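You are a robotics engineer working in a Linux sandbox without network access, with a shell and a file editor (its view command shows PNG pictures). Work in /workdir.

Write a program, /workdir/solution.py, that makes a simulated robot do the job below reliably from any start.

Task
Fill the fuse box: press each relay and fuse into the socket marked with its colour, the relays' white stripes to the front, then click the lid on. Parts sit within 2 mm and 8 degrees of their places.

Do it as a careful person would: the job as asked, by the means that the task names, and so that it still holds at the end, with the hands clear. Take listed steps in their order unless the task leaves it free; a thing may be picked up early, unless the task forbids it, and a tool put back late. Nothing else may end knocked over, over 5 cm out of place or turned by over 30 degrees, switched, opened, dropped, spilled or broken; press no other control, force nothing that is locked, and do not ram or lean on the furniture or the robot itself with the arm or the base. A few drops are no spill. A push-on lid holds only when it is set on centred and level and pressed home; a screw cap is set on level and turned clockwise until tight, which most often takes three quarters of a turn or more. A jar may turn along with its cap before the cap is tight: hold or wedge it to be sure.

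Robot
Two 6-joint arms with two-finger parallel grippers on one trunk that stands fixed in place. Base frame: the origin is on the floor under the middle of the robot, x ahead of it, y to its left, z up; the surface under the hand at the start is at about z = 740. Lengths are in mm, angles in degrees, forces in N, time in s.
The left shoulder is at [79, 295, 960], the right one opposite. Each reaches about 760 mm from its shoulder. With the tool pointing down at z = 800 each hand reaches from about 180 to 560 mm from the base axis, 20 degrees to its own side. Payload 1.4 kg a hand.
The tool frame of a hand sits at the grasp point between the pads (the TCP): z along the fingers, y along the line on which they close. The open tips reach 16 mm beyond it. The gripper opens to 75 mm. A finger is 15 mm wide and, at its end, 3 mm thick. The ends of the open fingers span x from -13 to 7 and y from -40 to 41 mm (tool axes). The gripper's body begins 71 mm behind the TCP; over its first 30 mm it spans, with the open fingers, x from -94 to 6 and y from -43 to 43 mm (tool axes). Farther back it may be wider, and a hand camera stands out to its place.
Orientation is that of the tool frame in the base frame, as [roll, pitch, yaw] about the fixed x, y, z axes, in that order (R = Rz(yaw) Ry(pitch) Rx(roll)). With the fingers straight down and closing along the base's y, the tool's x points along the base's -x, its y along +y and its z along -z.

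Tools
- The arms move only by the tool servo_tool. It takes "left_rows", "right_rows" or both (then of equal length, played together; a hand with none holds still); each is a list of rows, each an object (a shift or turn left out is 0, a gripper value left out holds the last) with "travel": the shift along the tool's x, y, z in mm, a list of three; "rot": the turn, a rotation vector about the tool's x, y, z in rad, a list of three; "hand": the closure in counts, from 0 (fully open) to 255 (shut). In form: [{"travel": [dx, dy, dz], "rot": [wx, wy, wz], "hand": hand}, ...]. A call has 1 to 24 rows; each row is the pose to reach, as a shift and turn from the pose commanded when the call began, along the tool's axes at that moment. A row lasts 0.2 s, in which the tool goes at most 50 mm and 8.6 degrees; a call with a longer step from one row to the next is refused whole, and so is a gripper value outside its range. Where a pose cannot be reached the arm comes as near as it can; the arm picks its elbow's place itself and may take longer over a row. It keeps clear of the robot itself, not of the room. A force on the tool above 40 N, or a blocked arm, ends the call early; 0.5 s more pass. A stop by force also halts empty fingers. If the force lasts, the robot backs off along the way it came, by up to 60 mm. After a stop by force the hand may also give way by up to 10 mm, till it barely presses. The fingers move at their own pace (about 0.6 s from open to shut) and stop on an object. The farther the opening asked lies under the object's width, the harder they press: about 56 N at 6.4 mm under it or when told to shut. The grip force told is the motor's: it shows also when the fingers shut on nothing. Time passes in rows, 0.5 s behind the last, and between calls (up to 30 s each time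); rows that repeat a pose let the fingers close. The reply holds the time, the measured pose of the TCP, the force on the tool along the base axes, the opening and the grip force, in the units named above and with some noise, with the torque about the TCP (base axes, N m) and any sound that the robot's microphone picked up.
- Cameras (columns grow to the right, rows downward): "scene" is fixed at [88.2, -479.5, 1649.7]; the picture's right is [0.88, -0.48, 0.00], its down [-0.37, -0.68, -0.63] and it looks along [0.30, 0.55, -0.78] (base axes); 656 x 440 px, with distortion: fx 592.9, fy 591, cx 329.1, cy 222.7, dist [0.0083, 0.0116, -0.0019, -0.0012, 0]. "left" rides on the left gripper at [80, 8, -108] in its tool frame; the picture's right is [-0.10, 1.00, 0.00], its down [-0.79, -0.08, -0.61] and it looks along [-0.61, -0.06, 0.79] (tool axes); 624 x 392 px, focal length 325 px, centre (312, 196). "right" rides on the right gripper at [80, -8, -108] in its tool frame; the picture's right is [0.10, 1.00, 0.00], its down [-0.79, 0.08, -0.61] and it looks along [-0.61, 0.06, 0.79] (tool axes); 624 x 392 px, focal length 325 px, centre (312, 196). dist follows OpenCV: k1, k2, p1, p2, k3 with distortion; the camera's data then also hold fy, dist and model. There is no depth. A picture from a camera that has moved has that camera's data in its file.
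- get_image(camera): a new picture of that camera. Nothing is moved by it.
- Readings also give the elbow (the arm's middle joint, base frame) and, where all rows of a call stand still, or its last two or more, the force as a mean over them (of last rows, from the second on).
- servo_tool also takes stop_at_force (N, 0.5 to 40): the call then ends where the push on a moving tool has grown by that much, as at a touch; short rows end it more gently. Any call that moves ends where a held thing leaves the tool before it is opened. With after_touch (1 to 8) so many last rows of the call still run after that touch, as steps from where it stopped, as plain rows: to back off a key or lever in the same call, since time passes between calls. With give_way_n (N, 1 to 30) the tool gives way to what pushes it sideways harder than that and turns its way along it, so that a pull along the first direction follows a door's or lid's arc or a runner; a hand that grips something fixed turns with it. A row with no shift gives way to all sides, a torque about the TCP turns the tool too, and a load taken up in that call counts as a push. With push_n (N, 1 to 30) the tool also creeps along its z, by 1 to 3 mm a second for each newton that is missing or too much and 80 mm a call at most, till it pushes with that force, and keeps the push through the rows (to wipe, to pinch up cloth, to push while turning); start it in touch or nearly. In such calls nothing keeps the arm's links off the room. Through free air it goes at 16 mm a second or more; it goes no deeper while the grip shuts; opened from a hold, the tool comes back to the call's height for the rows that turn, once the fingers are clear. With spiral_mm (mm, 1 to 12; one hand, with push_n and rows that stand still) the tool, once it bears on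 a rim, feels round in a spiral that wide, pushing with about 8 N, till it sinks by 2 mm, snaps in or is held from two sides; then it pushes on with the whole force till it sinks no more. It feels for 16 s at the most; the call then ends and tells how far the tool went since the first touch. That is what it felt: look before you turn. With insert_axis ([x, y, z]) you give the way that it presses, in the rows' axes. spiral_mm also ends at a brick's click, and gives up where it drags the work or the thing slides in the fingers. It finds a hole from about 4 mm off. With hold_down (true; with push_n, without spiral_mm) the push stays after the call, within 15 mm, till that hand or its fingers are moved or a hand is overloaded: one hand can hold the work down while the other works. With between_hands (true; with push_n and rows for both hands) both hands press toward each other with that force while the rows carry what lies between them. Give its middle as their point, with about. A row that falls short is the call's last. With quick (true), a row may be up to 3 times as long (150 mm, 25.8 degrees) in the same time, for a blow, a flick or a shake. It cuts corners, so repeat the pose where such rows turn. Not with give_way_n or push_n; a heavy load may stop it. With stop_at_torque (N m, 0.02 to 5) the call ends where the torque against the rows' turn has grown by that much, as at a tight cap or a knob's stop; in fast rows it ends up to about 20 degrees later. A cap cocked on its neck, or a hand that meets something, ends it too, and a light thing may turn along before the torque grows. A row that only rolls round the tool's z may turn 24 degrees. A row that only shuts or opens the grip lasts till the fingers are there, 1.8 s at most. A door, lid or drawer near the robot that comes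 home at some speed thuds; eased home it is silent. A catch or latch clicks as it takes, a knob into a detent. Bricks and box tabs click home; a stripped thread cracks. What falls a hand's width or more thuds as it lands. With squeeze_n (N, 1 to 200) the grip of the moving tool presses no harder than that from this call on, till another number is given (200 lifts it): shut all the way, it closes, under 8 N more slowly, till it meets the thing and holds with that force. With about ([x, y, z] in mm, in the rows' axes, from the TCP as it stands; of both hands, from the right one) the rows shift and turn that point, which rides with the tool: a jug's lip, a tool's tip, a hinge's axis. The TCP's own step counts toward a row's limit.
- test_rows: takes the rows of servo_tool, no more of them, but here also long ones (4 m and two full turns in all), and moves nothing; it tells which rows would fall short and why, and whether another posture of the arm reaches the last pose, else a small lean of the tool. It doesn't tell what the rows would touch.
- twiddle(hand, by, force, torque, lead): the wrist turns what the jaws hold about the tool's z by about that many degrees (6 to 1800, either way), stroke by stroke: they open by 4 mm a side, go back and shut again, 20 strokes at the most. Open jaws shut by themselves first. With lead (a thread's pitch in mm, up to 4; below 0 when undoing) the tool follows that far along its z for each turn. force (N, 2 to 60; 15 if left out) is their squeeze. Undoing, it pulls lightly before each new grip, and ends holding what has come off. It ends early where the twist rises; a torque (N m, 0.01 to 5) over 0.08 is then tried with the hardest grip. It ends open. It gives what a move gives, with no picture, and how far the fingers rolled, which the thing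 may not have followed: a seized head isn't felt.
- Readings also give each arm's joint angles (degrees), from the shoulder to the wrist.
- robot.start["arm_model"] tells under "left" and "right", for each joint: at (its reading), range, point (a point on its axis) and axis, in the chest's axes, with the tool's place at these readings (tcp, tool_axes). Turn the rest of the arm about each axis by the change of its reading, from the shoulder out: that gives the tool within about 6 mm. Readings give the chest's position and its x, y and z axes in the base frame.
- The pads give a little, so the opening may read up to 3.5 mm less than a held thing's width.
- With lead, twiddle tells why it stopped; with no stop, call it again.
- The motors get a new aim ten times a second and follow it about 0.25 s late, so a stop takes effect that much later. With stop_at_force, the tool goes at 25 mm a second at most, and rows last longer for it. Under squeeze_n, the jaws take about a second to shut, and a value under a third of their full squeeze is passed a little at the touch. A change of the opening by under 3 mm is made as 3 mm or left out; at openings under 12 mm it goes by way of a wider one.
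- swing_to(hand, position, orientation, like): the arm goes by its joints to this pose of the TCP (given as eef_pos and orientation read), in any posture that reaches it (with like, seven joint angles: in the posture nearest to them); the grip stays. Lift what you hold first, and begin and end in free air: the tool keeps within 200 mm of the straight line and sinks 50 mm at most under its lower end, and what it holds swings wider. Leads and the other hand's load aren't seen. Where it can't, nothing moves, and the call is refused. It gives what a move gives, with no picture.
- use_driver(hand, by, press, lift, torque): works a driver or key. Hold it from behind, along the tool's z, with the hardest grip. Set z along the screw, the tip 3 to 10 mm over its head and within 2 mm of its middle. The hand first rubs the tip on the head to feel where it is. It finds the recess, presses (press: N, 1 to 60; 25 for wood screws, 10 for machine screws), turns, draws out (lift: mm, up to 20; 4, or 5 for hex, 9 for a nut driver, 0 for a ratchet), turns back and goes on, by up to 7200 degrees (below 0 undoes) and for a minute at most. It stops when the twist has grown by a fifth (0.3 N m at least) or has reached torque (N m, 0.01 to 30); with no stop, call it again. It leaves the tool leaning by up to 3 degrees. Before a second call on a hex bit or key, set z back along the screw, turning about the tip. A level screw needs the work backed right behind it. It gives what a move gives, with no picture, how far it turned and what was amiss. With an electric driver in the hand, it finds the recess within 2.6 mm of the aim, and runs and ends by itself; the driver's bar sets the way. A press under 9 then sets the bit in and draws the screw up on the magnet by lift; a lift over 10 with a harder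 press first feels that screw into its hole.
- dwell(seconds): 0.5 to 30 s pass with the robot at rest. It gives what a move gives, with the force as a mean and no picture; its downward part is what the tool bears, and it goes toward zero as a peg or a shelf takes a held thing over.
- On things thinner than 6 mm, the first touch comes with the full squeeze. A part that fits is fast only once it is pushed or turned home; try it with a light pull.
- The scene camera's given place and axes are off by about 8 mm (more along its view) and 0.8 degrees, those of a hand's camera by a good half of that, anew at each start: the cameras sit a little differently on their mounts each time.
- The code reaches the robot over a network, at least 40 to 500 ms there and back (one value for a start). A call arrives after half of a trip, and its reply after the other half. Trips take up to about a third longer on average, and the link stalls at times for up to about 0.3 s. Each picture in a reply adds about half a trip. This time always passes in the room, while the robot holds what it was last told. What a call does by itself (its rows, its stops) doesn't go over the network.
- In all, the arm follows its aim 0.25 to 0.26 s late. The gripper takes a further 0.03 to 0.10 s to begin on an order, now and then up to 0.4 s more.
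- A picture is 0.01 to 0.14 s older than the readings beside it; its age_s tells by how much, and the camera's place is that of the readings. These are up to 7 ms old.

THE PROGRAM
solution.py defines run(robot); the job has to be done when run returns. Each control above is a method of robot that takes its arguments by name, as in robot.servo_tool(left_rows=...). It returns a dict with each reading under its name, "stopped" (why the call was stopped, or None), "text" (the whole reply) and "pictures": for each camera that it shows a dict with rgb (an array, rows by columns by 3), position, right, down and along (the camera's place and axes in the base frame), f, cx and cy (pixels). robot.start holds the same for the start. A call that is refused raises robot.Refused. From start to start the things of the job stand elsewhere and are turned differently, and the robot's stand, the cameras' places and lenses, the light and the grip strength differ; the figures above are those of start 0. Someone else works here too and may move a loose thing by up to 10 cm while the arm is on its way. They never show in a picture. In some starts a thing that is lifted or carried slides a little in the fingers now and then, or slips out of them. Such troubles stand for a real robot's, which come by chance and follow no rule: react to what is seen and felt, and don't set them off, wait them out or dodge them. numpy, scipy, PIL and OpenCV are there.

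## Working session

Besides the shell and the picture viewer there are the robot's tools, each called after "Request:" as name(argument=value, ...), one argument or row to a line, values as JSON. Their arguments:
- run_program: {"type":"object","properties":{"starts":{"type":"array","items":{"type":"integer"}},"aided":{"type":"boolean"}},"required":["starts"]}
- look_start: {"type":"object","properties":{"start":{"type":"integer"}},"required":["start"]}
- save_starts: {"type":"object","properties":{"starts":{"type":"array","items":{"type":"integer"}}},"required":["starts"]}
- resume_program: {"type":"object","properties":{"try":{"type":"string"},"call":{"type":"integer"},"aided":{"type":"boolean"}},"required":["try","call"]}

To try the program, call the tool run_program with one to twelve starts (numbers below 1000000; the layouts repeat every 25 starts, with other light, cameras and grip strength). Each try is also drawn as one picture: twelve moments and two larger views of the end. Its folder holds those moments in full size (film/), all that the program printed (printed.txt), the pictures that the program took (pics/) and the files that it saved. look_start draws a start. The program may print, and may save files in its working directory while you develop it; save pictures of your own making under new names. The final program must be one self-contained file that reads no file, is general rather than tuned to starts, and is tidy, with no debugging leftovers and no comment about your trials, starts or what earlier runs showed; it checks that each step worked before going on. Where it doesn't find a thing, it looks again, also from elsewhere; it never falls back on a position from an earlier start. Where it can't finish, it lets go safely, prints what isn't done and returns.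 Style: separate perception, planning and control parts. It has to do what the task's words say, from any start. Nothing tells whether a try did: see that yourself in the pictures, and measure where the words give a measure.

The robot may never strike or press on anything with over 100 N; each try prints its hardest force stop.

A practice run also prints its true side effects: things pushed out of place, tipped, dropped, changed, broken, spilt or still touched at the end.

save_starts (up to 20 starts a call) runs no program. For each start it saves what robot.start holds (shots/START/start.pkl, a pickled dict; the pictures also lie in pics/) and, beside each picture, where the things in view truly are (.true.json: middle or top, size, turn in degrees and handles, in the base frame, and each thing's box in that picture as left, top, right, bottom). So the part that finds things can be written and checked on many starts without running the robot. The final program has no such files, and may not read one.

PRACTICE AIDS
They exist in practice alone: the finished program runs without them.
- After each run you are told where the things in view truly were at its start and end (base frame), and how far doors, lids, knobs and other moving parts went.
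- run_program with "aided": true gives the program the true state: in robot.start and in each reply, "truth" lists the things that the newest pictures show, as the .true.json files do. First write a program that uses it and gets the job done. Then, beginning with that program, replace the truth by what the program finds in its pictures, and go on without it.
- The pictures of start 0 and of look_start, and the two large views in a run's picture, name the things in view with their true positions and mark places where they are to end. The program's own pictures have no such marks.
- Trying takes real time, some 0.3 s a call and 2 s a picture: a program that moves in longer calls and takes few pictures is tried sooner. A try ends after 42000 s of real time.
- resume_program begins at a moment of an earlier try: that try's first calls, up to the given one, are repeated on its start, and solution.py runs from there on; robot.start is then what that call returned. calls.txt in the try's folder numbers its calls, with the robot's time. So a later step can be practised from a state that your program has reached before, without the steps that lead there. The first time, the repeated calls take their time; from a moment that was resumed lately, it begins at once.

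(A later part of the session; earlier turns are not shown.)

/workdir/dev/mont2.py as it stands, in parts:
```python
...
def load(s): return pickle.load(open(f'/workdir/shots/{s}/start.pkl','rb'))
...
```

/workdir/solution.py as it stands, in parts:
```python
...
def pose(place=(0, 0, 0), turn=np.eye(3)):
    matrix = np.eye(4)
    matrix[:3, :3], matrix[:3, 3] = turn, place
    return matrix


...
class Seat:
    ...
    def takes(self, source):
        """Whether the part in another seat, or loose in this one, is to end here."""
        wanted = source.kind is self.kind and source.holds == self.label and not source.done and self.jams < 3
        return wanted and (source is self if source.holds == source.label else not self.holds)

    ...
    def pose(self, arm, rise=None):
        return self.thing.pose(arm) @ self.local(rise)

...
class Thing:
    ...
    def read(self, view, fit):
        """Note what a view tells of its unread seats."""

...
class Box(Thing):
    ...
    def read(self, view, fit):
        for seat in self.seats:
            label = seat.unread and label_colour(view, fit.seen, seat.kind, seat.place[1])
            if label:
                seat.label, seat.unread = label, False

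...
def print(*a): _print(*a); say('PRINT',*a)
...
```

```bash
cd /workdir; cat src/f_things.py src/g_strays.py
```

```text
# ======================================================================================
# Perception: what stands where
# ======================================================================================

ALL_TURNS = np.arange(-49, 50, 7)


class Seat:
    """A socket or a holder's slot.

    label is the colour that a socket asks for, holds that of the part in it, rise how far that part is above home.
    An unread socket's label, or an unread slot's part, has yet to be looked at. jams counts failed insertions.
    """

    def __init__(self, thing, kind, place):
        self.thing, self.kind, self.place = thing, kind, place
        self.label, self.holds, self.rise, self.fast = None, None, 0.0, False
        self.unread, self.jams = True, 0

    def __str__(self):
        number = [seat for seat in self.thing.seats if seat.kind is self.kind].index(self) + 1
        return f"{self.kind.name} place {number} of the {self.thing.name}"

    @property
    def done(self):
        return self.fast and self.holds == self.label

    @property
    def free(self):
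        return not self.holds and not self.jams

    def takes(self, source):
        """Whether the part in another seat, or loose in this one, is to end here."""
        wanted = source.kind is self.kind and source.holds == self.label and not source.done and self.jams < 3
        return wanted and (source is self if source.holds == source.label else not self.holds)

    def local(self, rise=None):
        return pose((*self.place, self.rise if rise is None else rise))

    def pose(self, arm, rise=None):
        return self.thing.pose(arm) @ self.local(rise)

    def fit_part(self, view, fit, colour):
        """The fit of a part that stands in it, at whatever rise, given its thing's fit."""
        return best_of(Fit(view, self.kind.pieces(colour), fit.seen @ self.local(rise), (0.6, 0.6, 2, 1.5, 1.5, 1.5), (5, 3, 2))
                       for rise in (0, 4, 8, 12))


class Thing:
    """Something that stands level. Each arm keeps its own sighting: the pose, and its sag at that time."""

    def __init__(self, name, expected):
        self.name, self.latest, self.height = name, expected, expected[2, 3]
        self.seats, self.sightings, self.lost = [], {}, True

    def body(self):
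        raise NotImplementedError

    @property
    def known(self):
        return not any(seat.unread for seat in self.seats)

    def read(self, view, fit):
        """Note what a view tells of its unread seats."""

    def labels_like(self, colour):
        """Its labels that have about this hue."""
        return [label_mark(seat.kind, seat.place[1]) for seat in self.seats
                if seat.label in HUES and abs(HUES[seat.label] - HUES[colour]) < 40]

    def odd_pixels(self, view, fit):
        """Where its top doesn't look as it should."""
        return np.zeros_like(view.covered)

    def parts(self, without=None):
        return [piece for seat in self.seats if seat.holds and seat is not without
                for piece in placed(seat.kind.pieces(seat.holds), seat.local())]

    def pieces(self, without=None):
        return self.body() + self.parts(without)

    def pose(self, arm):
        return self.sightings[arm.side][0] if arm.side in self.sightings else self.latest

    def keep(self, arm, place):
        """Keep an arm's sighting; the other arm's is void if the thing has moved."""
        if np.linalg.norm((place - self.pose(arm))[:3, 3]) > 35:
            self.sightings.clear()
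        self.latest, self.lost = place, False
        self.sightings[arm.side] = place, arm.sag.copy()

    def attend(self, arm):
        """Give the arm the sag that goes with its sighting."""
        if arm.side in self.sightings:
            arm.sag = self.sightings[arm.side][1].copy()

    def fit(self, arm, view, span=130.0, without=None):
        """Its fit in a view, at its last pose or else within span of that; None where it doesn't show."""
        pieces, guess = self.pieces(without), self.pose(arm)
        fit = align(view, pieces, inverse(arm.camera) @ guess, (14, 14, 14), (8, 8, 8, 2, 2, 2))
        if span and (fit.support < 0.85 or arm.side not in self.sightings):
            fit = best_of(filter(None, [fit, locate(view, arm.camera, pieces, guess, span, ALL_TURNS - yaw_of(guess))]))
        place = arm.camera @ fit.seen
        plausible = abs(place[2, 3] - self.height) < 30 and place[2, 2] > np.cos(np.radians(9))
        return fit if plausible and fit.count > 60 and self.matches(fit) else None

    def matches(self, fit):
        return fit.support > 0.65

    def sight(self, arm, view, **options):
        """Fit it in a view and keep the result."""
        fit = self.fit(arm, view, **options)
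        self.lost = True
        if fit:
            arm.level_by(fit.seen)
            self.keep(arm, arm.camera @ fit.seen)
        return fit


class Box(Thing):
    def __init__(self):
        super().__init__("fuse box", pose((520, 40, BENCH_Z + BOX_HEIGHT)))
        self.seats = [Seat(self, kind, place) for kind in (Relay, Fuse) for place in SOCKETS[kind]]

    def body(self):
        return box_pieces()

    def read(self, view, fit):
        for seat in self.seats:
            label = seat.unread and label_colour(view, fit.seen, seat.kind, seat.place[1])
            if label:
                seat.label, seat.unread = label, False

    def odd_pixels(self, view, fit):
        """Where most of the print is hidden."""
        odd, printed = np.zeros_like(view.covered), fit.edges.owner < len(self.body())
        points, hidden = fit.edges.points[printed], ~fit.found[printed]
        near = np.linalg.norm(points[:, None] - points, axis=2) < 14
        for point in apply(fit.seen, points[hidden & (near @ (hidden - 0.55) > 1)]):
            cv2.circle(odd, np.round(view.pixels(point)).astype(int).tolist(), int(8 * view.focal[0] / point[2]), 1, -1)
        return odd


class Holder(Thing):
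    def __init__(self, kind):
        super().__init__(kind.name + " holder", pose((440, 280 if kind is Relay else -230, BENCH_Z + HOLDER_HEIGHT)))
        self.kind, self.seats = kind, [Seat(self, kind, place) for place in HOLDER_SLOTS[kind]]
        for seat in self.seats:
            seat.holds = "some " + kind.name

    def body(self):
        return holder_pieces(self.kind)

    def read(self, view, fit):
        grey = top_brightness(view, fit.seen, self.pieces())
        for seat in self.seats:
            colour = part_colour(view, fit.seen @ seat.local(0), self.kind, grey) if grey and seat.unread else None
            if colour is not None:
                seat.holds, seat.rise, seat.unread = colour or None, 0.0, False

    def odd_pixels(self, view, fit):
        """Where it is much brighter or darker than most of its top."""
        top, grey = np.zeros_like(view.covered), top_brightness(view, fit.seen, self.pieces())
        if grey:
            outline = view.pixels(apply(fit.seen, self.body()[0].corners(-2)[[1, 3, 7, 5]]))
            cv2.fillConvexPoly(top, np.round(outline).astype(np.int32), 1)
            share = brightness(view.rgb) / grey
            top &= (share > 1.2) | (share < 0.65)
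        return top


class Lid(Thing):
    def __init__(self):
        super().__init__("lid", pose((590, 330, BENCH_Z + LID_HEIGHT)))
        self.height += (LID_HOME[2, 3] + BOX_HEIGHT - LID_HEIGHT) / 2  # It may rest on the bench or on the box.
        self.fast = False

    def body(self):
        return lid_pieces()

    def matches(self, fit):
        """Its clear edges may be faint; then the handle has to show well."""
        handle = fit.found[fit.edges.owner == 1]
        return super().matches(fit) or (fit.support > 0.52 and handle.sum() > max(0.85 * len(handle), 20))


class Load:
    """What a hand holds. grip is its pose in the tool frame; it may slide down and turn about the closing line."""
    SLIDES = [pose(Z * slide, turn_about(Y * turn)) for slide in (0, -4, 4, -8, 8, -12) for turn in (0, -7, 7)]

    def __init__(self, name, pieces, width, grip):
        axis = np.abs(grip[1, :3]).argmax()
        squared = turn_about(np.degrees(np.cross(grip[:3, axis] * np.sign(grip[1, axis]), Y))) @ grip[:3, :3]
        up = squared[:, 2 if axis < 2 else 0]
        self.first = self.grip = pose(grip[:3, 3] * (1, axis == 2, 1), squared)
        self.pivot = inverse(self.grip) @ pose(turn=np.c_[np.cross(Y, up), Y, up])
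        self.name, self.pieces, self.width = name, placed(pieces, inverse(self.pivot)), width
        self.tracked = False

    def track(self, arm, view):
        """Find it between the fingers. Seen from straight above, a slide wouldn't show."""
        cover_hand(view, arm.mount, self.width + 1, pads=False)
        guess = inverse(arm.mount) @ self.first @ self.pivot
        fit = max((Fit(view, self.pieces, guess, (1.2, 1, 4, 1, 3.5, 1), (5, 3, 2, 2), slide) for slide in self.SLIDES),
                  key=lambda fit: fit.count * fit.support - fit.strain)
        if fit.support > 0.55 and unit(inverse(guess)[:3, 3])[2] < 0.9:
            self.grip, self.tracked = arm.mount @ fit.seen @ inverse(self.pivot), True
        cover_hand(view, arm.mount, arm.gap)
        return fit

    def tool_for(self, place):
        return place @ inverse(self.grip)


class HeldPart(Load):
    def __init__(self, kind, colour, width, grip):
        super().__init__(f"{colour} {kind.name}", kind.pieces(colour, close=True), width, grip)
        self.kind, self.colour = kind, colour

    def track(self, arm, view):
        """Find it between the fingers and mask it, with its pins, in the view."""
        fit = super().track(arm, view)
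        corners = apply(self.pivot, self.pieces[0].corners())
        view.cover(apply(inverse(arm.mount) @ self.grip, np.r_[corners, corners * (0.8, 0.8, 1) - Z * self.kind.pins]))
        return fit

    @property
    def clearance(self):
        """How far the fingertips are above its origin."""
        return apply(inverse(self.grip), FINGER_OUTLINE[3:5])[:, 2].min()


# ======================================================================================
# Perception: parts that have fallen
# ======================================================================================

UPRIGHT, HEAD_DOWN = np.eye(3), turn_about(X * 180)
ON_SIDE = [turn_about(X * 90) @ turn_about(Z * 90 * quarters) for quarters in range(4)]


def extent(kind):
    """The corners of the box round a part with its pins."""
    return CORNER_SIGNS * (kind.length, kind.width, kind.height + kind.pins) / 2 + Z * (kind.height - kind.pins) / 2


def resting(kind, turn):
    """A turned part's pose over the point of a level surface that lies under its body's middle."""
    centred = pose(turn=turn) @ pose(-Z * kind.height / 2)
    return shifted(centred, Z * -apply(centred, extent(kind))[:, 2].min())


class Stray(Thing):
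    """A part that is in no seat. Its own frame is level; local is the part's pose in that frame."""

    def __init__(self, kind, colour, turn, place):
        super().__init__(f"{colour} {kind.name}", place)
        self.kind, self.colour, self.local = kind, colour, resting(kind, turn)

    def body(self):
        return placed(whole_part(self.kind, self.colour), self.local)

    def fit(self, arm, view, **_):
        guess = inverse(arm.camera) @ self.pose(arm)
        fit = align(view, self.body(), guess, (18, 18, 18), (8, 8, 8, 1.5, 1.5, 4), enough=1.1)
        return fit if fit.support > 0.42 else None


def of_colour(rgb, colour):
    """Which pixels may belong to a part of this colour."""
    return (hue_gap(rgb, colour) < 21) & (purity(rgb) > 0.25) if colour in HUES else purity(rgb) < 0.16


def like_wood(rgb):
    return (hue_gap(rgb, "wood") < 13) & (purity(rgb) > 0.16) & (purity(rgb) < 0.38)


def without_pieces(view, shapes):
    """A copy of a view in which pieces are masked; shapes lists them with the pose in which their shape is seen."""
    view = copy.deepcopy(view)
    for pieces, seen in shapes:
        for piece in pieces:
            corners = apply(seen @ piece.pose, CORNER_SIGNS * (piece.half + 2))
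            if corners[:, 2].min() > 20:
                view.cover(corners, margin=1)
    return view


def pins_show(view, pieces, seen):
    """The share of a part's pins, as far as its body doesn't hide them, that looks like metal."""
    points = np.vstack([apply(piece.pose, np.outer(np.linspace(-4, 4, 5), Z)) for piece in pieces if piece.colour == "pin"])
    points = points[~pieces[0].hides(inverse(seen)[:3, 3], points, 0.5)]
    return np.mean(purity(view.colours(view.pixels(apply(seen, points))[None])) < 0.2) if len(points) > 2 else 0.75


def stripe_shows(view, seen):
    """The share of a relay's stripe that is brighter than most of its top."""
    stripe, top = patch(view, seen, (-9.7, 0, Relay.height), (3, 19, 0)), patch(view, seen, (0, 0, Relay.height), (25, 25, 0))
    if stripe is None or top is None or unit(inverse(seen)[:3, 3] - Z * Relay.height)[2] < 0.15:
        return 0.75
    return np.mean(brightness(stripe) > np.median(brightness(top)) + 12)


def body_shows(view, seen, kind, colour, up=Z):
    """The share of a part's body that has its colour, apart from lettering; up points to its upper face."""
    size, middle = np.array([kind.length, kind.width, kind.height]), Z * kind.height / 2
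    body = patch(view, seen, middle, 0.8 * size)
    face = patch(view, seen, middle + up * size / 2, 0.8 * size * (np.abs(up) < 0.5))
    if body is None or (colour not in HUES and (face is None or name_colour(kind, face, 72) != colour)):
        return 0.0
    return np.mean(of_colour(body[brightness(body) <= np.percentile(brightness(body), 65)], colour))


class Scan:
    """What a view shows that no thing explains. rest is the view without the seated parts."""

    def __init__(self, arm, view, things):
        self.arm, self.camera, self.view, self.things = arm, arm.camera, view, things
        self.fits = [thing.fit(arm, view, span=0) for thing in things]
        self.seen = [fit.seen if fit else inverse(arm.camera) @ thing.pose(arm) for thing, fit in zip(things, self.fits)]
        self.rest = without_pieces(view, zip((thing.parts() for thing in things), self.seen))

    def pixels(self, colour):
        """Which pixels may belong to a loose part. The things are grey or black too, but plain or printed."""
        alike = [thing.labels_like(colour) if colour in HUES else thing.body() for thing in self.things]
        free = without_pieces(self.rest, zip(alike, self.seen)).covered == 0
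        smooth = cv2.GaussianBlur(free[..., None] * self.rest.rgb, (0, 0), 0.7)
        mask = (free & of_colour(smooth, colour) & ~like_wood(smooth)).astype(np.uint8)
        for thing, fit in zip(self.things, self.fits):
            if fit and colour not in HUES:
                mask |= thing.odd_pixels(self.rest, fit) & (self.rest.covered == 0) & of_colour(self.rest.rgb, colour)
        return cv2.morphologyEx(cv2.morphologyEx(mask, cv2.MORPH_CLOSE, np.ones((3, 3))), cv2.MORPH_OPEN, np.ones((5, 5)))

    def spots(self, kind, colour):
        """The points within reach, on the bench or on a thing's top, that bear a part-sized patch of such pixels."""
        tops = [(self.camera @ seen, thing.body()[0].half) for thing, seen in zip(self.things, self.seen)]
        _, _, sizes, middles = cv2.connectedComponentsWithStats(self.pixels(colour))
        spots = []
        for size, middle in zip(sizes[1:, cv2.CC_STAT_AREA], middles[1:]):
            ray = self.camera[:3, :3] @ np.r_[(middle - self.rest.centre) / self.rest.focal, 1]
            for top, half in tops + [(pose(Z * BENCH_Z), np.full(3, np.inf))]:
                depth = (top[2, 3] + kind.width / 2 - self.camera[2, 3]) / min(ray[2], -0.05)
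                spot = self.camera[:3, 3] + depth * ray - Z * kind.width / 2
                if all(np.abs(apply(inverse(top), spot))[:2] < half[:2]):
                    spots.append((size * (depth / self.rest.focal[0]) ** 2 / (kind.length * kind.height), spot))
                    break
        return [spot for area, spot in spots if 0.2 < area < 4.5 and spot[0] < 700 and abs(spot[1]) < 600]

    def note_seat(self, kind, colour):
        """Whether such a part stands in a seat that was thought free; the seat is then marked as holding it."""
        for thing, fit in zip(self.things, self.fits):
            for seat in thing.seats if fit else ():
                if seat.kind is kind and not seat.holds:
                    part = seat.fit_part(self.view, fit, colour)
                    if part.support > 0.68 and part.count > 14 and body_shows(self.view, part.seen, kind, colour) > 0.7:
                        seat.holds, seat.rise = colour, max((inverse(fit.seen) @ part.seen)[2, 3], 0)
                        return True
        return False

    def candidates(self, kind, colour, spot):
        """The ways in which a part could lie at a spot: how well each agrees with the view, the part's turn, its fit."""
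        on_top = spot[2] > BENCH_Z + 10
        yaws = np.outer(np.arange(0, 360, 10), Z)
        for turn in [HEAD_DOWN, *ON_SIDE, UPRIGHT] if kind is Relay else [HEAD_DOWN, ON_SIDE[0]] + [UPRIGHT] * int(on_top):
            local = resting(kind, turn)
            pieces = placed(whole_part(kind, colour), local)
            for start in likely_poses(self.rest, pieces, inverse(self.camera) @ pose(spot), (24, 24, 0), yaws, count=8):
                fit = Fit(self.rest, pieces, start, (8, 8, 8, 2, 2, 8))
                body = body_shows(self.rest, fit.seen @ local, kind, colour, turn[2])
                if body > 0.65 and fit.count > 30 and fit.support > (0.45 if colour in HUES else 0.75):
                    pins, stripe = pins_show(self.rest, pieces, fit.seen), kind is Relay and stripe_shows(self.rest, fit.seen @ local)
                    yield fit.count * fit.support ** 2 * body * (1 + pins) * (1 + stripe), turn, fit

    def identify(self, kind, colour, near):
        """The stray part near a point; None where there is no such part."""
        options = [option for spot in self.spots(kind, colour) if np.linalg.norm((spot - near)[:2]) < 60
                   for option in self.candidates(kind, colour, spot)]
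        if not options:
            return None
        _, turn, fit = max(options, key=lambda option: option[0])
        place = self.camera @ fit.seen
        stray = Stray(kind, colour, turn, level_pose(place[:3, 3], yaw_of(place)))
        stray.keep(self.arm, stray.latest)
        return stray
```

```bash
cd /workdir; cat src/k_plan.py; cat dev/z_slip.py dev/z_cfg.py; python dev/dig.py 029_start9
```

```text
# ======================================================================================
# Planning: grasps, views and the order of the parts
# ======================================================================================

TRAVEL_Z, LID_TRAVEL_Z, LOWEST_VIEW_Z = 860.0, 882.0, 830.0
LEANS, LID_LEANS = (20, 24, 28, 32, 36, 16, 12, 8), (26, 30, 34, 38, 42, 46)
ROOM, LEAST_ROOM = 36.0, 3.0


def hands_meet(first, second):
    """Whether two hands at these poses would be in each other's way."""
    sides = [apply(tool, [TIPS[:3, 3], WRIST])[:, 1] for tool in (first, second)]
    return np.abs(sides[0][:, None] - sides[1]).min() < 330


def grasp_of(kind, lean):
    """The tool in a part's frame: the fingertips end a little above its underside."""
    return hand_pose((0, 0, 22.5 if kind is Relay else 21.5), 0, lean)


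def lid_grasp(lean):
    """The tool in the lid's frame: the fingertips are on the ends of the handle."""
    return hand_pose((-5, 0, 19.5), 0, lean)


def room_at(arm, tools, height=TRAVEL_Z):
    """The least joint margin at these poses and on the way up from them."""
    return min(arm.margin(each) for tool in tools for each in (tool, raised(tool, height)))


def choose_lean(arm, places, grasp, leans=LEANS, height=TRAVEL_Z):
    """The first lean that has room at all the places, else the one with the most room; and that room."""
    options = []
    for lean in leans:
        room = room_at(arm, [place @ grasp(lean) for place in places], height)
        if room >= ROOM:
            return lean, room
        options.append((room, lean))
    return max(options)[::-1]


def viewpoint(arm, target, distance=300.0, swing=0.0):
    """A pose from which a point shows clear of the fingers; None where the arm reaches none."""
    out = target - arm.linkage.points[0]
    ahead = arm.mount[:3, 3] + distance * turn_about(-Y * 21) @ Z
    for lean in (0, 10, 20, 30, 38):
        for share in (0, 0.5, 1):
            turn = hand_pose((0, 0, 0), swing + share * np.degrees(np.arctan2(out[1], out[0])), lean)
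            tool = raised(shifted(turn, target - apply(turn, ahead)), LOWEST_VIEW_Z)
            if room_at(arm, [tool]) > 12:
                return tool
    return None


def search_targets(arm, near):
    """Points to look at for a thing: where it is expected, around there, then all the bench on that arm's side."""
    side = 1 if arm.side == "left" else -1
    bench = [np.array([x, side * y, near[2]]) for x in (380, 560) for y in (0, 200, 400)]
    around = [near + shift for shift in (0 * X, 70 * side * Y, -50 * X, -70 * side * Y, 50 * X)]
    return around[:2] + sorted(around[2:] + bench, key=lambda point: np.linalg.norm(point - near))


class Carry:
    """One arm takes a part from a seat to a socket."""

    def __init__(self, arm, source, socket):
        self.arm, self.source, self.socket = arm, source, socket
        self.lean, self.room = choose_lean(arm, [source.pose(arm), socket.pose(arm, 0)],
                                           lambda lean: grasp_of(source.kind, lean))

    @property
    def ease(self):
        return min(self.room, ROOM) - 0.3 * abs(self.lean - LEANS[0])


def best_carry(arms, source, socket):
    return max((Carry(arm, source, socket) for arm in arms), key=lambda carry: carry.ease)


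def plan_part(arms, box, source, socket):
    """The first carry toward a socket: straight there, or to a free socket from which either arm goes on."""
    direct = best_carry(arms, source, socket)
    if direct.room >= ROOM - (14 if source.thing is box else 6):
        return direct
    stops = [seat for seat in box.seats if seat.kind is socket.kind and seat.free and seat is not socket]
    routes = [[direct]] + [[best_carry(arms, source, stop), best_carry(arms, stop, socket)] for stop in stops]
    route = max(routes, key=lambda carries: min(carry.ease for carry in carries) - 3 * len(carries))
    return route[0] if min(carry.room for carry in route) > LEAST_ROOM else None


def plan_next(arms, box, holders):
    """The next carry, or None. Parts that rest in the box come first; sockets far from their holder are filled first."""
    sides = {holder.kind: holder.latest[1, 3] for holder in holders}
    sockets = sorted(box.seats, key=lambda seat: -abs(seat.pose(arms[0])[1, 3] - sides[seat.kind]))
    for thing in (box, *holders):
        for socket in sockets:
            carries = filter(None, (plan_part(arms, box, source, socket) for source in thing.seats if socket.takes(source)))
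            carry = max(carries, key=lambda carry: carry.ease, default=None)
            if carry:
                return carry
    return None


def plan_lid(arms, box, lid):
    """The arm that has the most room to bring the lid onto the box, and its grasp."""
    options = [(*choose_lean(arm, [lid.pose(arm), box.pose(arm) @ LID_HOME], lid_grasp, LID_LEANS, LID_TRAVEL_Z), arm)
               for arm in arms]
    lean, _, arm = max(options, key=lambda option: option[1])
    return arm, lid_grasp(lean)


def count_parts(box, holders):
    """By kind and colour: the parts that a socket asks for and no seat holds, and those that no socket asks for."""
    wanted = Counter((seat.kind, seat.label) for seat in box.seats)
    held = Counter((seat.kind, seat.holds) for thing in (box, *holders) for seat in thing.seats if seat.holds)
    return list(wanted - held), list(held - wanted)



# experiment: lose parts on the way, as in a slip
import random
DROP=dict(go=False,rows=None,left=0,rng=None,kinds=(Relay,Fuse),chance=1.0,arm=None,every=False)
class Slippy:
    def __init__(s,arm): s.arm=arm; s.r=arm.robot
    def __getattr__(s,n): return getattr(s.r,n)
    def servo_tool(s,**kw):
        arm=s.arm; key=arm.side+'_rows'; rows=kw[key]
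        if DROP['rows'] is None or not arm.load: return s.r.servo_tool(**kw)
        k=DROP['rows']
        if k>=len(rows): DROP['rows']-=len(rows); return s.r.servo_tool(**kw)
        DROP['rows']=None; load,arm.load=arm.load,None; rows=rows[:k+3]
        for r in rows[k:]: r['hand']=int(254*(1-min(load.width+8,75)/75))
        arm.take(s.r.servo_tool(**{key:rows})); arm.trim(); say('DROP',load.name,'row',k,arm.tool[:3,3])
        arm.grip(0); raise Slip(load,arm.tool[:3,3])
_init=Worker.__init__
def init(w,robot):
    _init(w,robot); DROP['rng']=random.Random(int(robot.start['left_eef_pos'][0]*10)+DROP.get('seed',0))
    for a in w.arms: a.robot=Slippy(a)
Worker.__init__=init
_carry=Worker.carry
def carry(w,c):
    go=(DROP['every'] or c.source.thing is not w.box) and DROP['left']>0 and c.source.kind in DROP['kinds'] and DROP['rng'].random()<DROP['chance']
    DROP['rows']=DROP['rng'].randint(3,18) if go else None; DROP['left']-=go
    DROP['name']=f'{c.source.holds} {c.source.kind.name}'; DROP['from']=c.source.pose(c.arm)[:3,3]
    try: _carry(w,c)
    finally: DROP['rows']=None
Worker.carry=carry

DROP.update(left=3,chance=0.25,every=True,seed=1)
===== /workdir/runs/029_start9
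[23 54s] DROP grey relay row 6 [517.82  47.04 862.15]
[24 55s] PRINT Setback: the grey relay slipped out of the fingers.
[26 58s] FOUND relay holder ['grey', None, 'black', 'purple', 'black']
[33 77s]   identify [ 669.19 -212.5   740.  ] None
[40 92s]   identify [356.98 137.52 763.88] None
[42 98s]   identify [340.31  50.3  740.  ] [336.84  52.43 743.78   0.     0.    42.81]
[42 98s] STRAY grey relay (array([336.84,  52.43, 743.78,   0.  ,   0.  ,  42.81]), 'pins', array([-0.68,  0.73, -0.  ])) [([343.0, 60.0, 754.0], 44.0, 90)]
[42 98s] REGRASP ('right', 28.0, 'yaw 133 lean -22', '->', (array([ 370., -137.,  754.]), array([-0.,  1., -0.]), 'yaw 90 lean -22'), 12.0)
[50 134s]   took [-1.59 -0.58 -3.61 -0.39 -1.1   0.44] gap 27.3
[59 155s]   identify [ 374.5  -142.34  740.  ] [ 373.56 -146.91  738.11    0.      0.      0.03]
[59 155s] STRAY grey relay (array([ 373.56, -146.91,  738.11,    0.  ,    0.  ,    0.03]), 'pins', array([-0.,  1., -0.])) [([375.0, -143.0, 754.0], 2.0, 90)]
[59 155s] REGRASP ('right', 28.0, 'yaw 90 lean 45', '->', (array([ 370., -150.,  752.]), array([-0., -0., -1.]), 'yaw -90 lean -45'), 24.0)
[75 213s]   identify [ 381.27 -147.05  740.  ] [ 375.37 -148.25  737.85   -0.     -0.    -90.2 ]
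[75 213s] STRAY grey relay (array([ 375.37, -148.25,  737.85,   -0.  ,   -0.  ,  -90.2 ]), 'pins', array([-0., -0., -1.])) [([370.0, -138.0, 759.0], -179.0, 0)]
[75 213s] REGRASP ('left', 28.0, 'yaw -90 lean 30', '->', 'relay place 1 of the fuse box', 36.0)
[82 239s]   took [-1.44  0.1  -3.72  0.01  0.58  0.15] gap 27.1
[92 258s]   seat relay place 1 of the fuse box (grey) grey rise 6.9 False
[100 270s] DROP grey relay row 0 [545.9  122.53 838.31]
[101 272s] PRINT Setback: the grey relay slipped out of the fingers.
[103 276s] IN SEAT [('relay place 1 of the fuse box', np.float64(9.5)), ('relay place 1 of the relay holder', 0.0)]
[103 276s] STRAY grey relay False [([552.0, 120.0, 793.0], -91.0, 1)]
[131 329s] DROP black relay row 2 [429.28  61.65 859.18]
[132 330s] PRINT Setback: the black relay slipped out of the fingers.
[135 338s] FOUND relay holder ['grey', None, None, 'purple', 'black']
[141 348s]   identify [349.81 146.88 763.02] [ 336.99  152.49  762.5    -0.     -0.   -159.03]
[141 348s] STRAY black relay (array([ 336.99,  152.49,  762.5 ,   -0.  ,   -0.  , -159.03]), 'pins', array([ 0.36, -0.93, -0.  ])) [([345.0, 145.0, 774.0], 77.0, 90)]
[141 348s] REGRASP ('left', 28.0, 'yaw -69 lean 45', '->', (array([350.,   0., 752.]), array([-0., -0., -1.]), 'yaw -150 lean -45'), 24.0)
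[159 410s]   identify [371.82  -0.26 740.  ] [365.33   0.06 742.23   0.     0.   -61.9 ]
[159 410s] STRAY black relay (array([365.33,   0.06, 742.23,   0.  ,   0.  , -61.9 ]), 'pins', array([-0., -0., -1.])) [([366.0, 6.0, 759.0], -151.0, 0)]
[159 410s] REGRASP ('left', 28.0, 'yaw -62 lean 22', '->', 'relay place 2 of the fuse box', 36.0)
[176 454s]   seat relay place 2 of the fuse box (black) black rise 8.2 False
[261 611s]   held [ 2.45  0.25 -3.27  0.53 -3.28  0.36] sup 0.85 50
[263 614s]   held [ 2.38  0.24 -3.25 -0.03 -3.06  0.49] sup 0.77 44
[409 893s] PRINT Not done: relay place 5 of the fuse box isn't filled; the lid isn't on.
[409 893s] END cpu 151 pictures 129
entries [1, 1, 1, 1, 1, 1, 1, 1, 1, 1, 1, 1, 2, 1, 1]
```

```bash
cd /workdir; grep -n "CARRY\|FOUND\|PRINT\|IN SEAT\|seat " runs/029_start9/trace.txt | cut -c1-200 | tail -50; cat dev/replay.py; ls shots
```

```text
5:[2 3s] FOUND fuse box ['grey', 'black', 'purple', 'black', 'grey', 'orange', 'yellow', 'blue', 'green', 'red', 'yellow', 'orange', 'green']
8:[5 14s] FOUND fuse box ['grey', 'black', 'purple', 'black', 'grey', 'orange', 'yellow', 'blue', 'green', 'red', 'yellow', 'orange', 'green']
13:[10 26s] FOUND relay holder ['grey', 'grey', 'black', 'purple', 'black']
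18:[14 34s] FOUND fuse holder ['yellow', 'yellow', 'green', 'green', 'orange', 'orange', 'red', 'blue']
19:[14 34s] CARRY left grey from relay holder (-29, 0) to relay place 3 of the fuse box lean 28 room 33
24:[24 55s] PRINT Setback: the grey relay slipped out of the fingers.
26:[26 58s] FOUND relay holder ['grey', None, 'black', 'purple', 'black']
28:[28 63s] FOUND lid []
57:[92 258s]   seat relay place 1 of the fuse box (grey) grey rise 6.9 False
58:[92 258s] CARRY left grey from fuse box (31.5, 100.0) to relay place 1 of the fuse box lean 20 room 39
63:[101 272s] PRINT Setback: the grey relay slipped out of the fingers.
64:[103 276s] IN SEAT [('relay place 1 of the fuse box', np.float64(9.5)), ('relay place 1 of the relay holder', 0.0)]
66:[103 276s] CARRY left grey from fuse box (31.5, 100.0) to relay place 1 of the fuse box lean 20 room 39
80:[122 306s]   seat relay place 1 of the fuse box (grey) grey rise 0.0 True
81:[122 306s] CARRY right black from relay holder (-29, -58) to relay place 4 of the fuse box lean 28 room 38
86:[132 330s] PRINT Setback: the black relay slipped out of the fingers.
88:[135 338s] FOUND relay holder ['grey', None, None, 'purple', 'black']
109:[176 454s]   seat relay place 2 of the fuse box (black) black rise 8.2 False
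110:[176 454s] CARRY left black from fuse box (31.5, 50.0) to relay place 2 of the fuse box lean 24 room 41
124:[195 484s]   seat relay place 2 of the fuse box (black) black rise 0.0 True
125:[195 484s] CARRY left black from relay holder (29, -29) to relay place 4 of the fuse box lean 36 room 42
139:[215 520s]   seat relay place 4 of the fuse box (black) black rise 0.0 True
140:[215 520s] CARRY left purple from relay holder (29, 29) to relay place 3 of the fuse box lean 28 room 38
154:[234 555s]   seat relay place 3 of the fuse box (purple) purple rise 0.0 True
155:[234 555s] CARRY right orange from fuse holder (29, 69) to fuse place 5 of the fuse box lean 24 room 37
167:[251 592s]   seat fuse place 5 of the fuse box (red) orange rise 6.4 False
168:[251 592s] CARRY left orange from fuse box (-22.55, -15.24) to fuse place 1 of the fuse box lean 24 room 42
182:[270 628s]   seat fuse place 1 of the fuse box (orange) orange rise 0.0 True
183:[270 628s] CARRY right yellow from fuse holder (-29, 69) to fuse place 2 of the fuse box lean 36 room 32
197:[290 669s]   seat fuse place 2 of the fuse box (yellow) yellow rise 0.0 True
198:[290 669s] CARRY right blue from fuse holder (29, -69) to fuse place 3 of the fuse box lean 32 room 39
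212:[309 707s]   seat fuse place 3 of the fuse box (blue) blue rise 0.0 True
213:[309 707s] CARRY right green from fuse holder (-29, -23) to fuse place 4 of the fuse box lean 28 room 39
227:[328 742s]   seat fuse place 4 of the fuse box (green) green rise 0.0 True
228:[328 742s] CARRY right red from fuse holder (29, -23) to fuse place 5 of the fuse box lean 28 room 45
242:[347 777s]   seat fuse place 5 of the fuse box (red) red rise 0.0 True
243:[347 777s] CARRY right yellow from fuse holder (-29, 23) to fuse place 6 of the fuse box lean 24 room 43
262:[370 820s]   seat fuse place 6 of the fuse box (yellow) yellow rise 0.0 True
263:[370 820s] CARRY right orange from fuse holder (29, 23) to fuse place 7 of the fuse box lean 24 room 37
277:[389 854s]   seat fuse place 7 of the fuse box (orange) orange rise 0.0 True
278:[389 854s] CARRY right green from fuse holder (-29, -69) to fuse place 8 of the fuse box lean 20 room 38
292:[408 889s]   seat fuse place 8 of the fuse box (green) green rise 0.0 True
293:[409 893s] PRINT Not done: relay place 5 of the fuse box isn't filled; the lid isn't on.
"""replay a run's own build against its log and pickle the state at each scan"""
import sys,pickle,os,cv2,numpy as np,copy
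run,last=sys.argv[1],int(sys.argv[2]); src=open(sys.argv[3] if len(sys.argv)>3 else f'/workdir/runs/{run}/solution.py').read()
L=pickle.load(open(f'/workdir/runs/{run}/log.pkl','rb')); os.makedirs('/tmp/rp'+run,exist_ok=True); os.chdir('/tmp/rp'+run)
S=pickle.load(open(f'/workdir/shots/{run.split("start")[1]}/start.pkl','rb'))
class Done(BaseException): pass
class R:
    start=S; Refused=type('Refused',(Exception,),{}); i=0
    def __getattr__(s,name):
        def call(**kw):
            e=L[s.i]; s.i+=1
            if e['n']>last: raise Done
            assert e['name']==name,(e['n'],name); r=e['r']
            if name=='get_image': r=dict(r,pictures={c:{**p,'rgb':cv2.imdecode(p['rgb'],1)} for c,p in r['pictures'].items()})
            return r
        return call
G={'__name__':'sol'}; exec(src,G); out=[]; rb=R()
old=G['Worker'].scan
def scan(w,target,distance=300.0):
    sc=old(w,target,distance)
    if sc:
        a=sc.arm; e=L[rb.i-1]; p=dict(list(e['r']['pictures'].values())[0]); p['rgb']=cv2.imdecode(p['rgb'],1)
        out.append(dict(run=run,n=e['n'],pic=p,truth=e['r'].get('truth'),camera=a.camera,mount=a.mount,gap=a.gap,balance=a.balance,d=distance,side=a.side,target=target,name=CUR[0],t=None,
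          things=[(t.name,t.pose(a),[(s.holds,s.rise) for s in t.seats]) for t in w.things],labels=[s.label for s in w.box.seats]))
    return sc
G['Worker'].scan=scan; CUR=[None]; oldf=G['Worker'].search
def fs(w,k,c): CUR[0]=f'{c} {k.name}'; return oldf(w,k,c)
G['Worker'].search=fs
try: G['run'](rb)
except Done: pass
pickle.dump(out,open(f'/workdir/dev/scans_{run}.pkl','wb')); print(run,len(out))
0
1
10
11
12
13
14
15
16
17
18
19
2
20
21
22
23
24
25
27
29
3
36
4
45
5
54
6
7
70
8
9
```

```bash
cd /workdir/dev; cat > t90.py <<'EOF'
import sys,pickle,os,cv2,numpy as np
run,last=sys.argv[1],int(sys.argv[2]); src=open(f'/workdir/runs/{run}/solution.py').read()
L=pickle.load(open(f'/workdir/runs/{run}/log.pkl','rb')); os.makedirs('/tmp/rp'+run,exist_ok=True); os.chdir('/tmp/rp'+run)
S=pickle.load(open(f'/workdir/shots/{run.split("start")[1]}/start.pkl','rb'))
class Done(BaseException): pass
class R:
    start=S; Refused=type('Refused',(Exception,),{}); i=0
    def __getattr__(s,name):
        def call(**kw):
            e=L[s.i]; s.i+=1
            if e['n']>last: raise Done
            assert e['name']==name,(e['n'],name); r=e['r']
            if name=='get_image': r=dict(r,pictures={c:{**p,'rgb':cv2.imdecode(p['rgb'],1)} for c,p in r['pictures'].items()})
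            return r
        return call
G={'__name__':'sol'}; exec(src,G); rb=R(); W=[]
old=G['Worker'].__init__
def init(w,r): old(w,r); W.append(w)
G['Worker'].__init__=init
try: G['run'](rb)
except Done: pass
w=W[0]; np.set_printoptions(precision=1,suppress=True)
h=w.holders[0]
for a in w.arms: print(a.side,h.pose(a)[:3,3],G['yaw_of'](h.pose(a)),w.box.pose(a)[:3,3])
for s in h.seats+w.box.seats[:5]: print(s,s.holds,s.label,s.jams,s.rise,s.fast,s.unread)
for s in h.seats:
  for k in w.box.seats[:5]+h.seats:
    print(s.place,'->',k,[(c.lean,round(c.room)) for c in (G['Carry'](a,s,k) for a in w.arms)],k.takes(s))
EOF
time python t90.py 029_start9 123 | tail -70
```

```text
Setback: the grey relay slipped out of the fingers.
Setback: the grey relay slipped out of the fingers.
left [350.3 189.4 762.5] 20.656250434601233 [513.4  23.8 781.7]
right [350.3 189.4 762.5] 20.656250434601233 [521.6  13.5 779.6]
relay place 1 of the relay holder grey None 0 0.0 False False
relay place 2 of the relay holder None None 0 0.0 False False
relay place 3 of the relay holder black None 0 0.0 False False
relay place 4 of the relay holder purple None 0 0.0 False False
relay place 5 of the relay holder black None 0 0.0 False False
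relay place 1 of the fuse box grey grey 0 0.0 True False
relay place 2 of the fuse box None black 0 0.0 False False
relay place 3 of the fuse box None purple 0 0.0 False False
relay place 4 of the fuse box None black 0 0.0 False False
relay place 5 of the fuse box None grey 0 0.0 False False
(-29, 58) -> relay place 1 of the fuse box [(16, 24), (36, -90)] False
(-29, 58) -> relay place 2 of the fuse box [(16, 17), (36, -90)] False
(-29, 58) -> relay place 3 of the fuse box [(24, -7), (36, -76)] False
(-29, 58) -> relay place 4 of the fuse box [(32, -32), (36, -76)] False
(-29, 58) -> relay place 5 of the fuse box [(36, -90), (36, -76)] True
(-29, 58) -> relay place 1 of the relay holder [(8, 38), (36, -76)] False
(-29, 58) -> relay place 2 of the relay holder [(8, 38), (36, -76)] False
(-29, 58) -> relay place 3 of the relay holder [(8, 38), (36, -76)] False
(-29, 58) -> relay place 4 of the relay holder [(8, 38), (36, -90)] False
(-29, 58) -> relay place 5 of the relay holder [(8, 38), (36, -76)] False
(-29, 0) -> relay place 1 of the fuse box [(20, 39), (36, -90)] False
(-29, 0) -> relay place 2 of the fuse box [(24, 36), (36, -90)] False
(-29, 0) -> relay place 3 of the fuse box [(28, 33), (32, -4)] False
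(-29, 0) -> relay place 4 of the fuse box [(32, 26), (24, 23)] False
(-29, 0) -> relay place 5 of the fuse box [(36, -90), (24, 23)] False
(-29, 0) -> relay place 1 of the relay holder [(8, 38), (36, -76)] False
(-29, 0) -> relay place 2 of the relay holder [(20, 39), (24, 23)] True
(-29, 0) -> relay place 3 of the relay holder [(20, 39), (24, 23)] False
(-29, 0) -> relay place 4 of the relay holder [(20, 39), (36, -90)] False
(-29, 0) -> relay place 5 of the relay holder [(20, 39), (28, 9)] False
(-29, -58) -> relay place 1 of the fuse box [(20, 39), (36, -90)] False
(-29, -58) -> relay place 2 of the fuse box [(24, 42), (36, -90)] True
(-29, -58) -> relay place 3 of the fuse box [(28, 42), (36, 45)] False
(-29, -58) -> relay place 4 of the fuse box [(36, 42), (28, 38)] True
(-29, -58) -> relay place 5 of the fuse box [(36, -90), (24, 38)] False
(-29, -58) -> relay place 1 of the relay holder [(8, 38), (36, -76)] False
(-29, -58) -> relay place 2 of the relay holder [(20, 39), (24, 23)] False
(-29, -58) -> relay place 3 of the relay holder [(20, 51), (24, 40)] False
(-29, -58) -> relay place 4 of the relay holder [(20, 44), (36, -90)] False
(-29, -58) -> relay place 5 of the relay holder [(20, 51), (36, 26)] False
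(29, 29) -> relay place 1 of the fuse box [(20, 39), (36, -90)] False
(29, 29) -> relay place 2 of the fuse box [(24, 40), (36, -90)] False
(29, 29) -> relay place 3 of the fuse box [(28, 37), (36, -90)] True
(29, 29) -> relay place 4 of the fuse box [(32, 32), (36, -90)] False
(29, 29) -> relay place 5 of the fuse box [(36, -90), (36, -90)] False
(29, 29) -> relay place 1 of the relay holder [(8, 38), (36, -90)] False
(29, 29) -> relay place 2 of the relay holder [(20, 39), (36, -90)] False
(29, 29) -> relay place 3 of the relay holder [(20, 44), (36, -90)] False
(29, 29) -> relay place 4 of the relay holder [(20, 44), (36, -90)] False
(29, 29) -> relay place 5 of the relay holder [(20, 44), (36, -90)] False
(29, -29) -> relay place 1 of the fuse box [(20, 39), (36, -90)] False
(29, -29) -> relay place 2 of the fuse box [(24, 42), (36, -90)] True
(29, -29) -> relay place 3 of the fuse box [(28, 42), (36, 26)] False
(29, -29) -> relay place 4 of the fuse box [(36, 42), (36, 26)] True
(29, -29) -> relay place 5 of the fuse box [(36, -90), (36, 26)] False
(29, -29) -> relay place 1 of the relay holder [(8, 38), (36, -76)] False
(29, -29) -> relay place 2 of the relay holder [(20, 39), (28, 9)] False
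(29, -29) -> relay place 3 of the relay holder [(20, 51), (36, 26)] False
(29, -29) -> relay place 4 of the relay holder [(20, 44), (36, -90)] False
(29, -29) -> relay place 5 of the relay holder [(20, 54), (36, 26)] False
real	1m26.244s
user	1m26.065s
sys	0m0.655s
```

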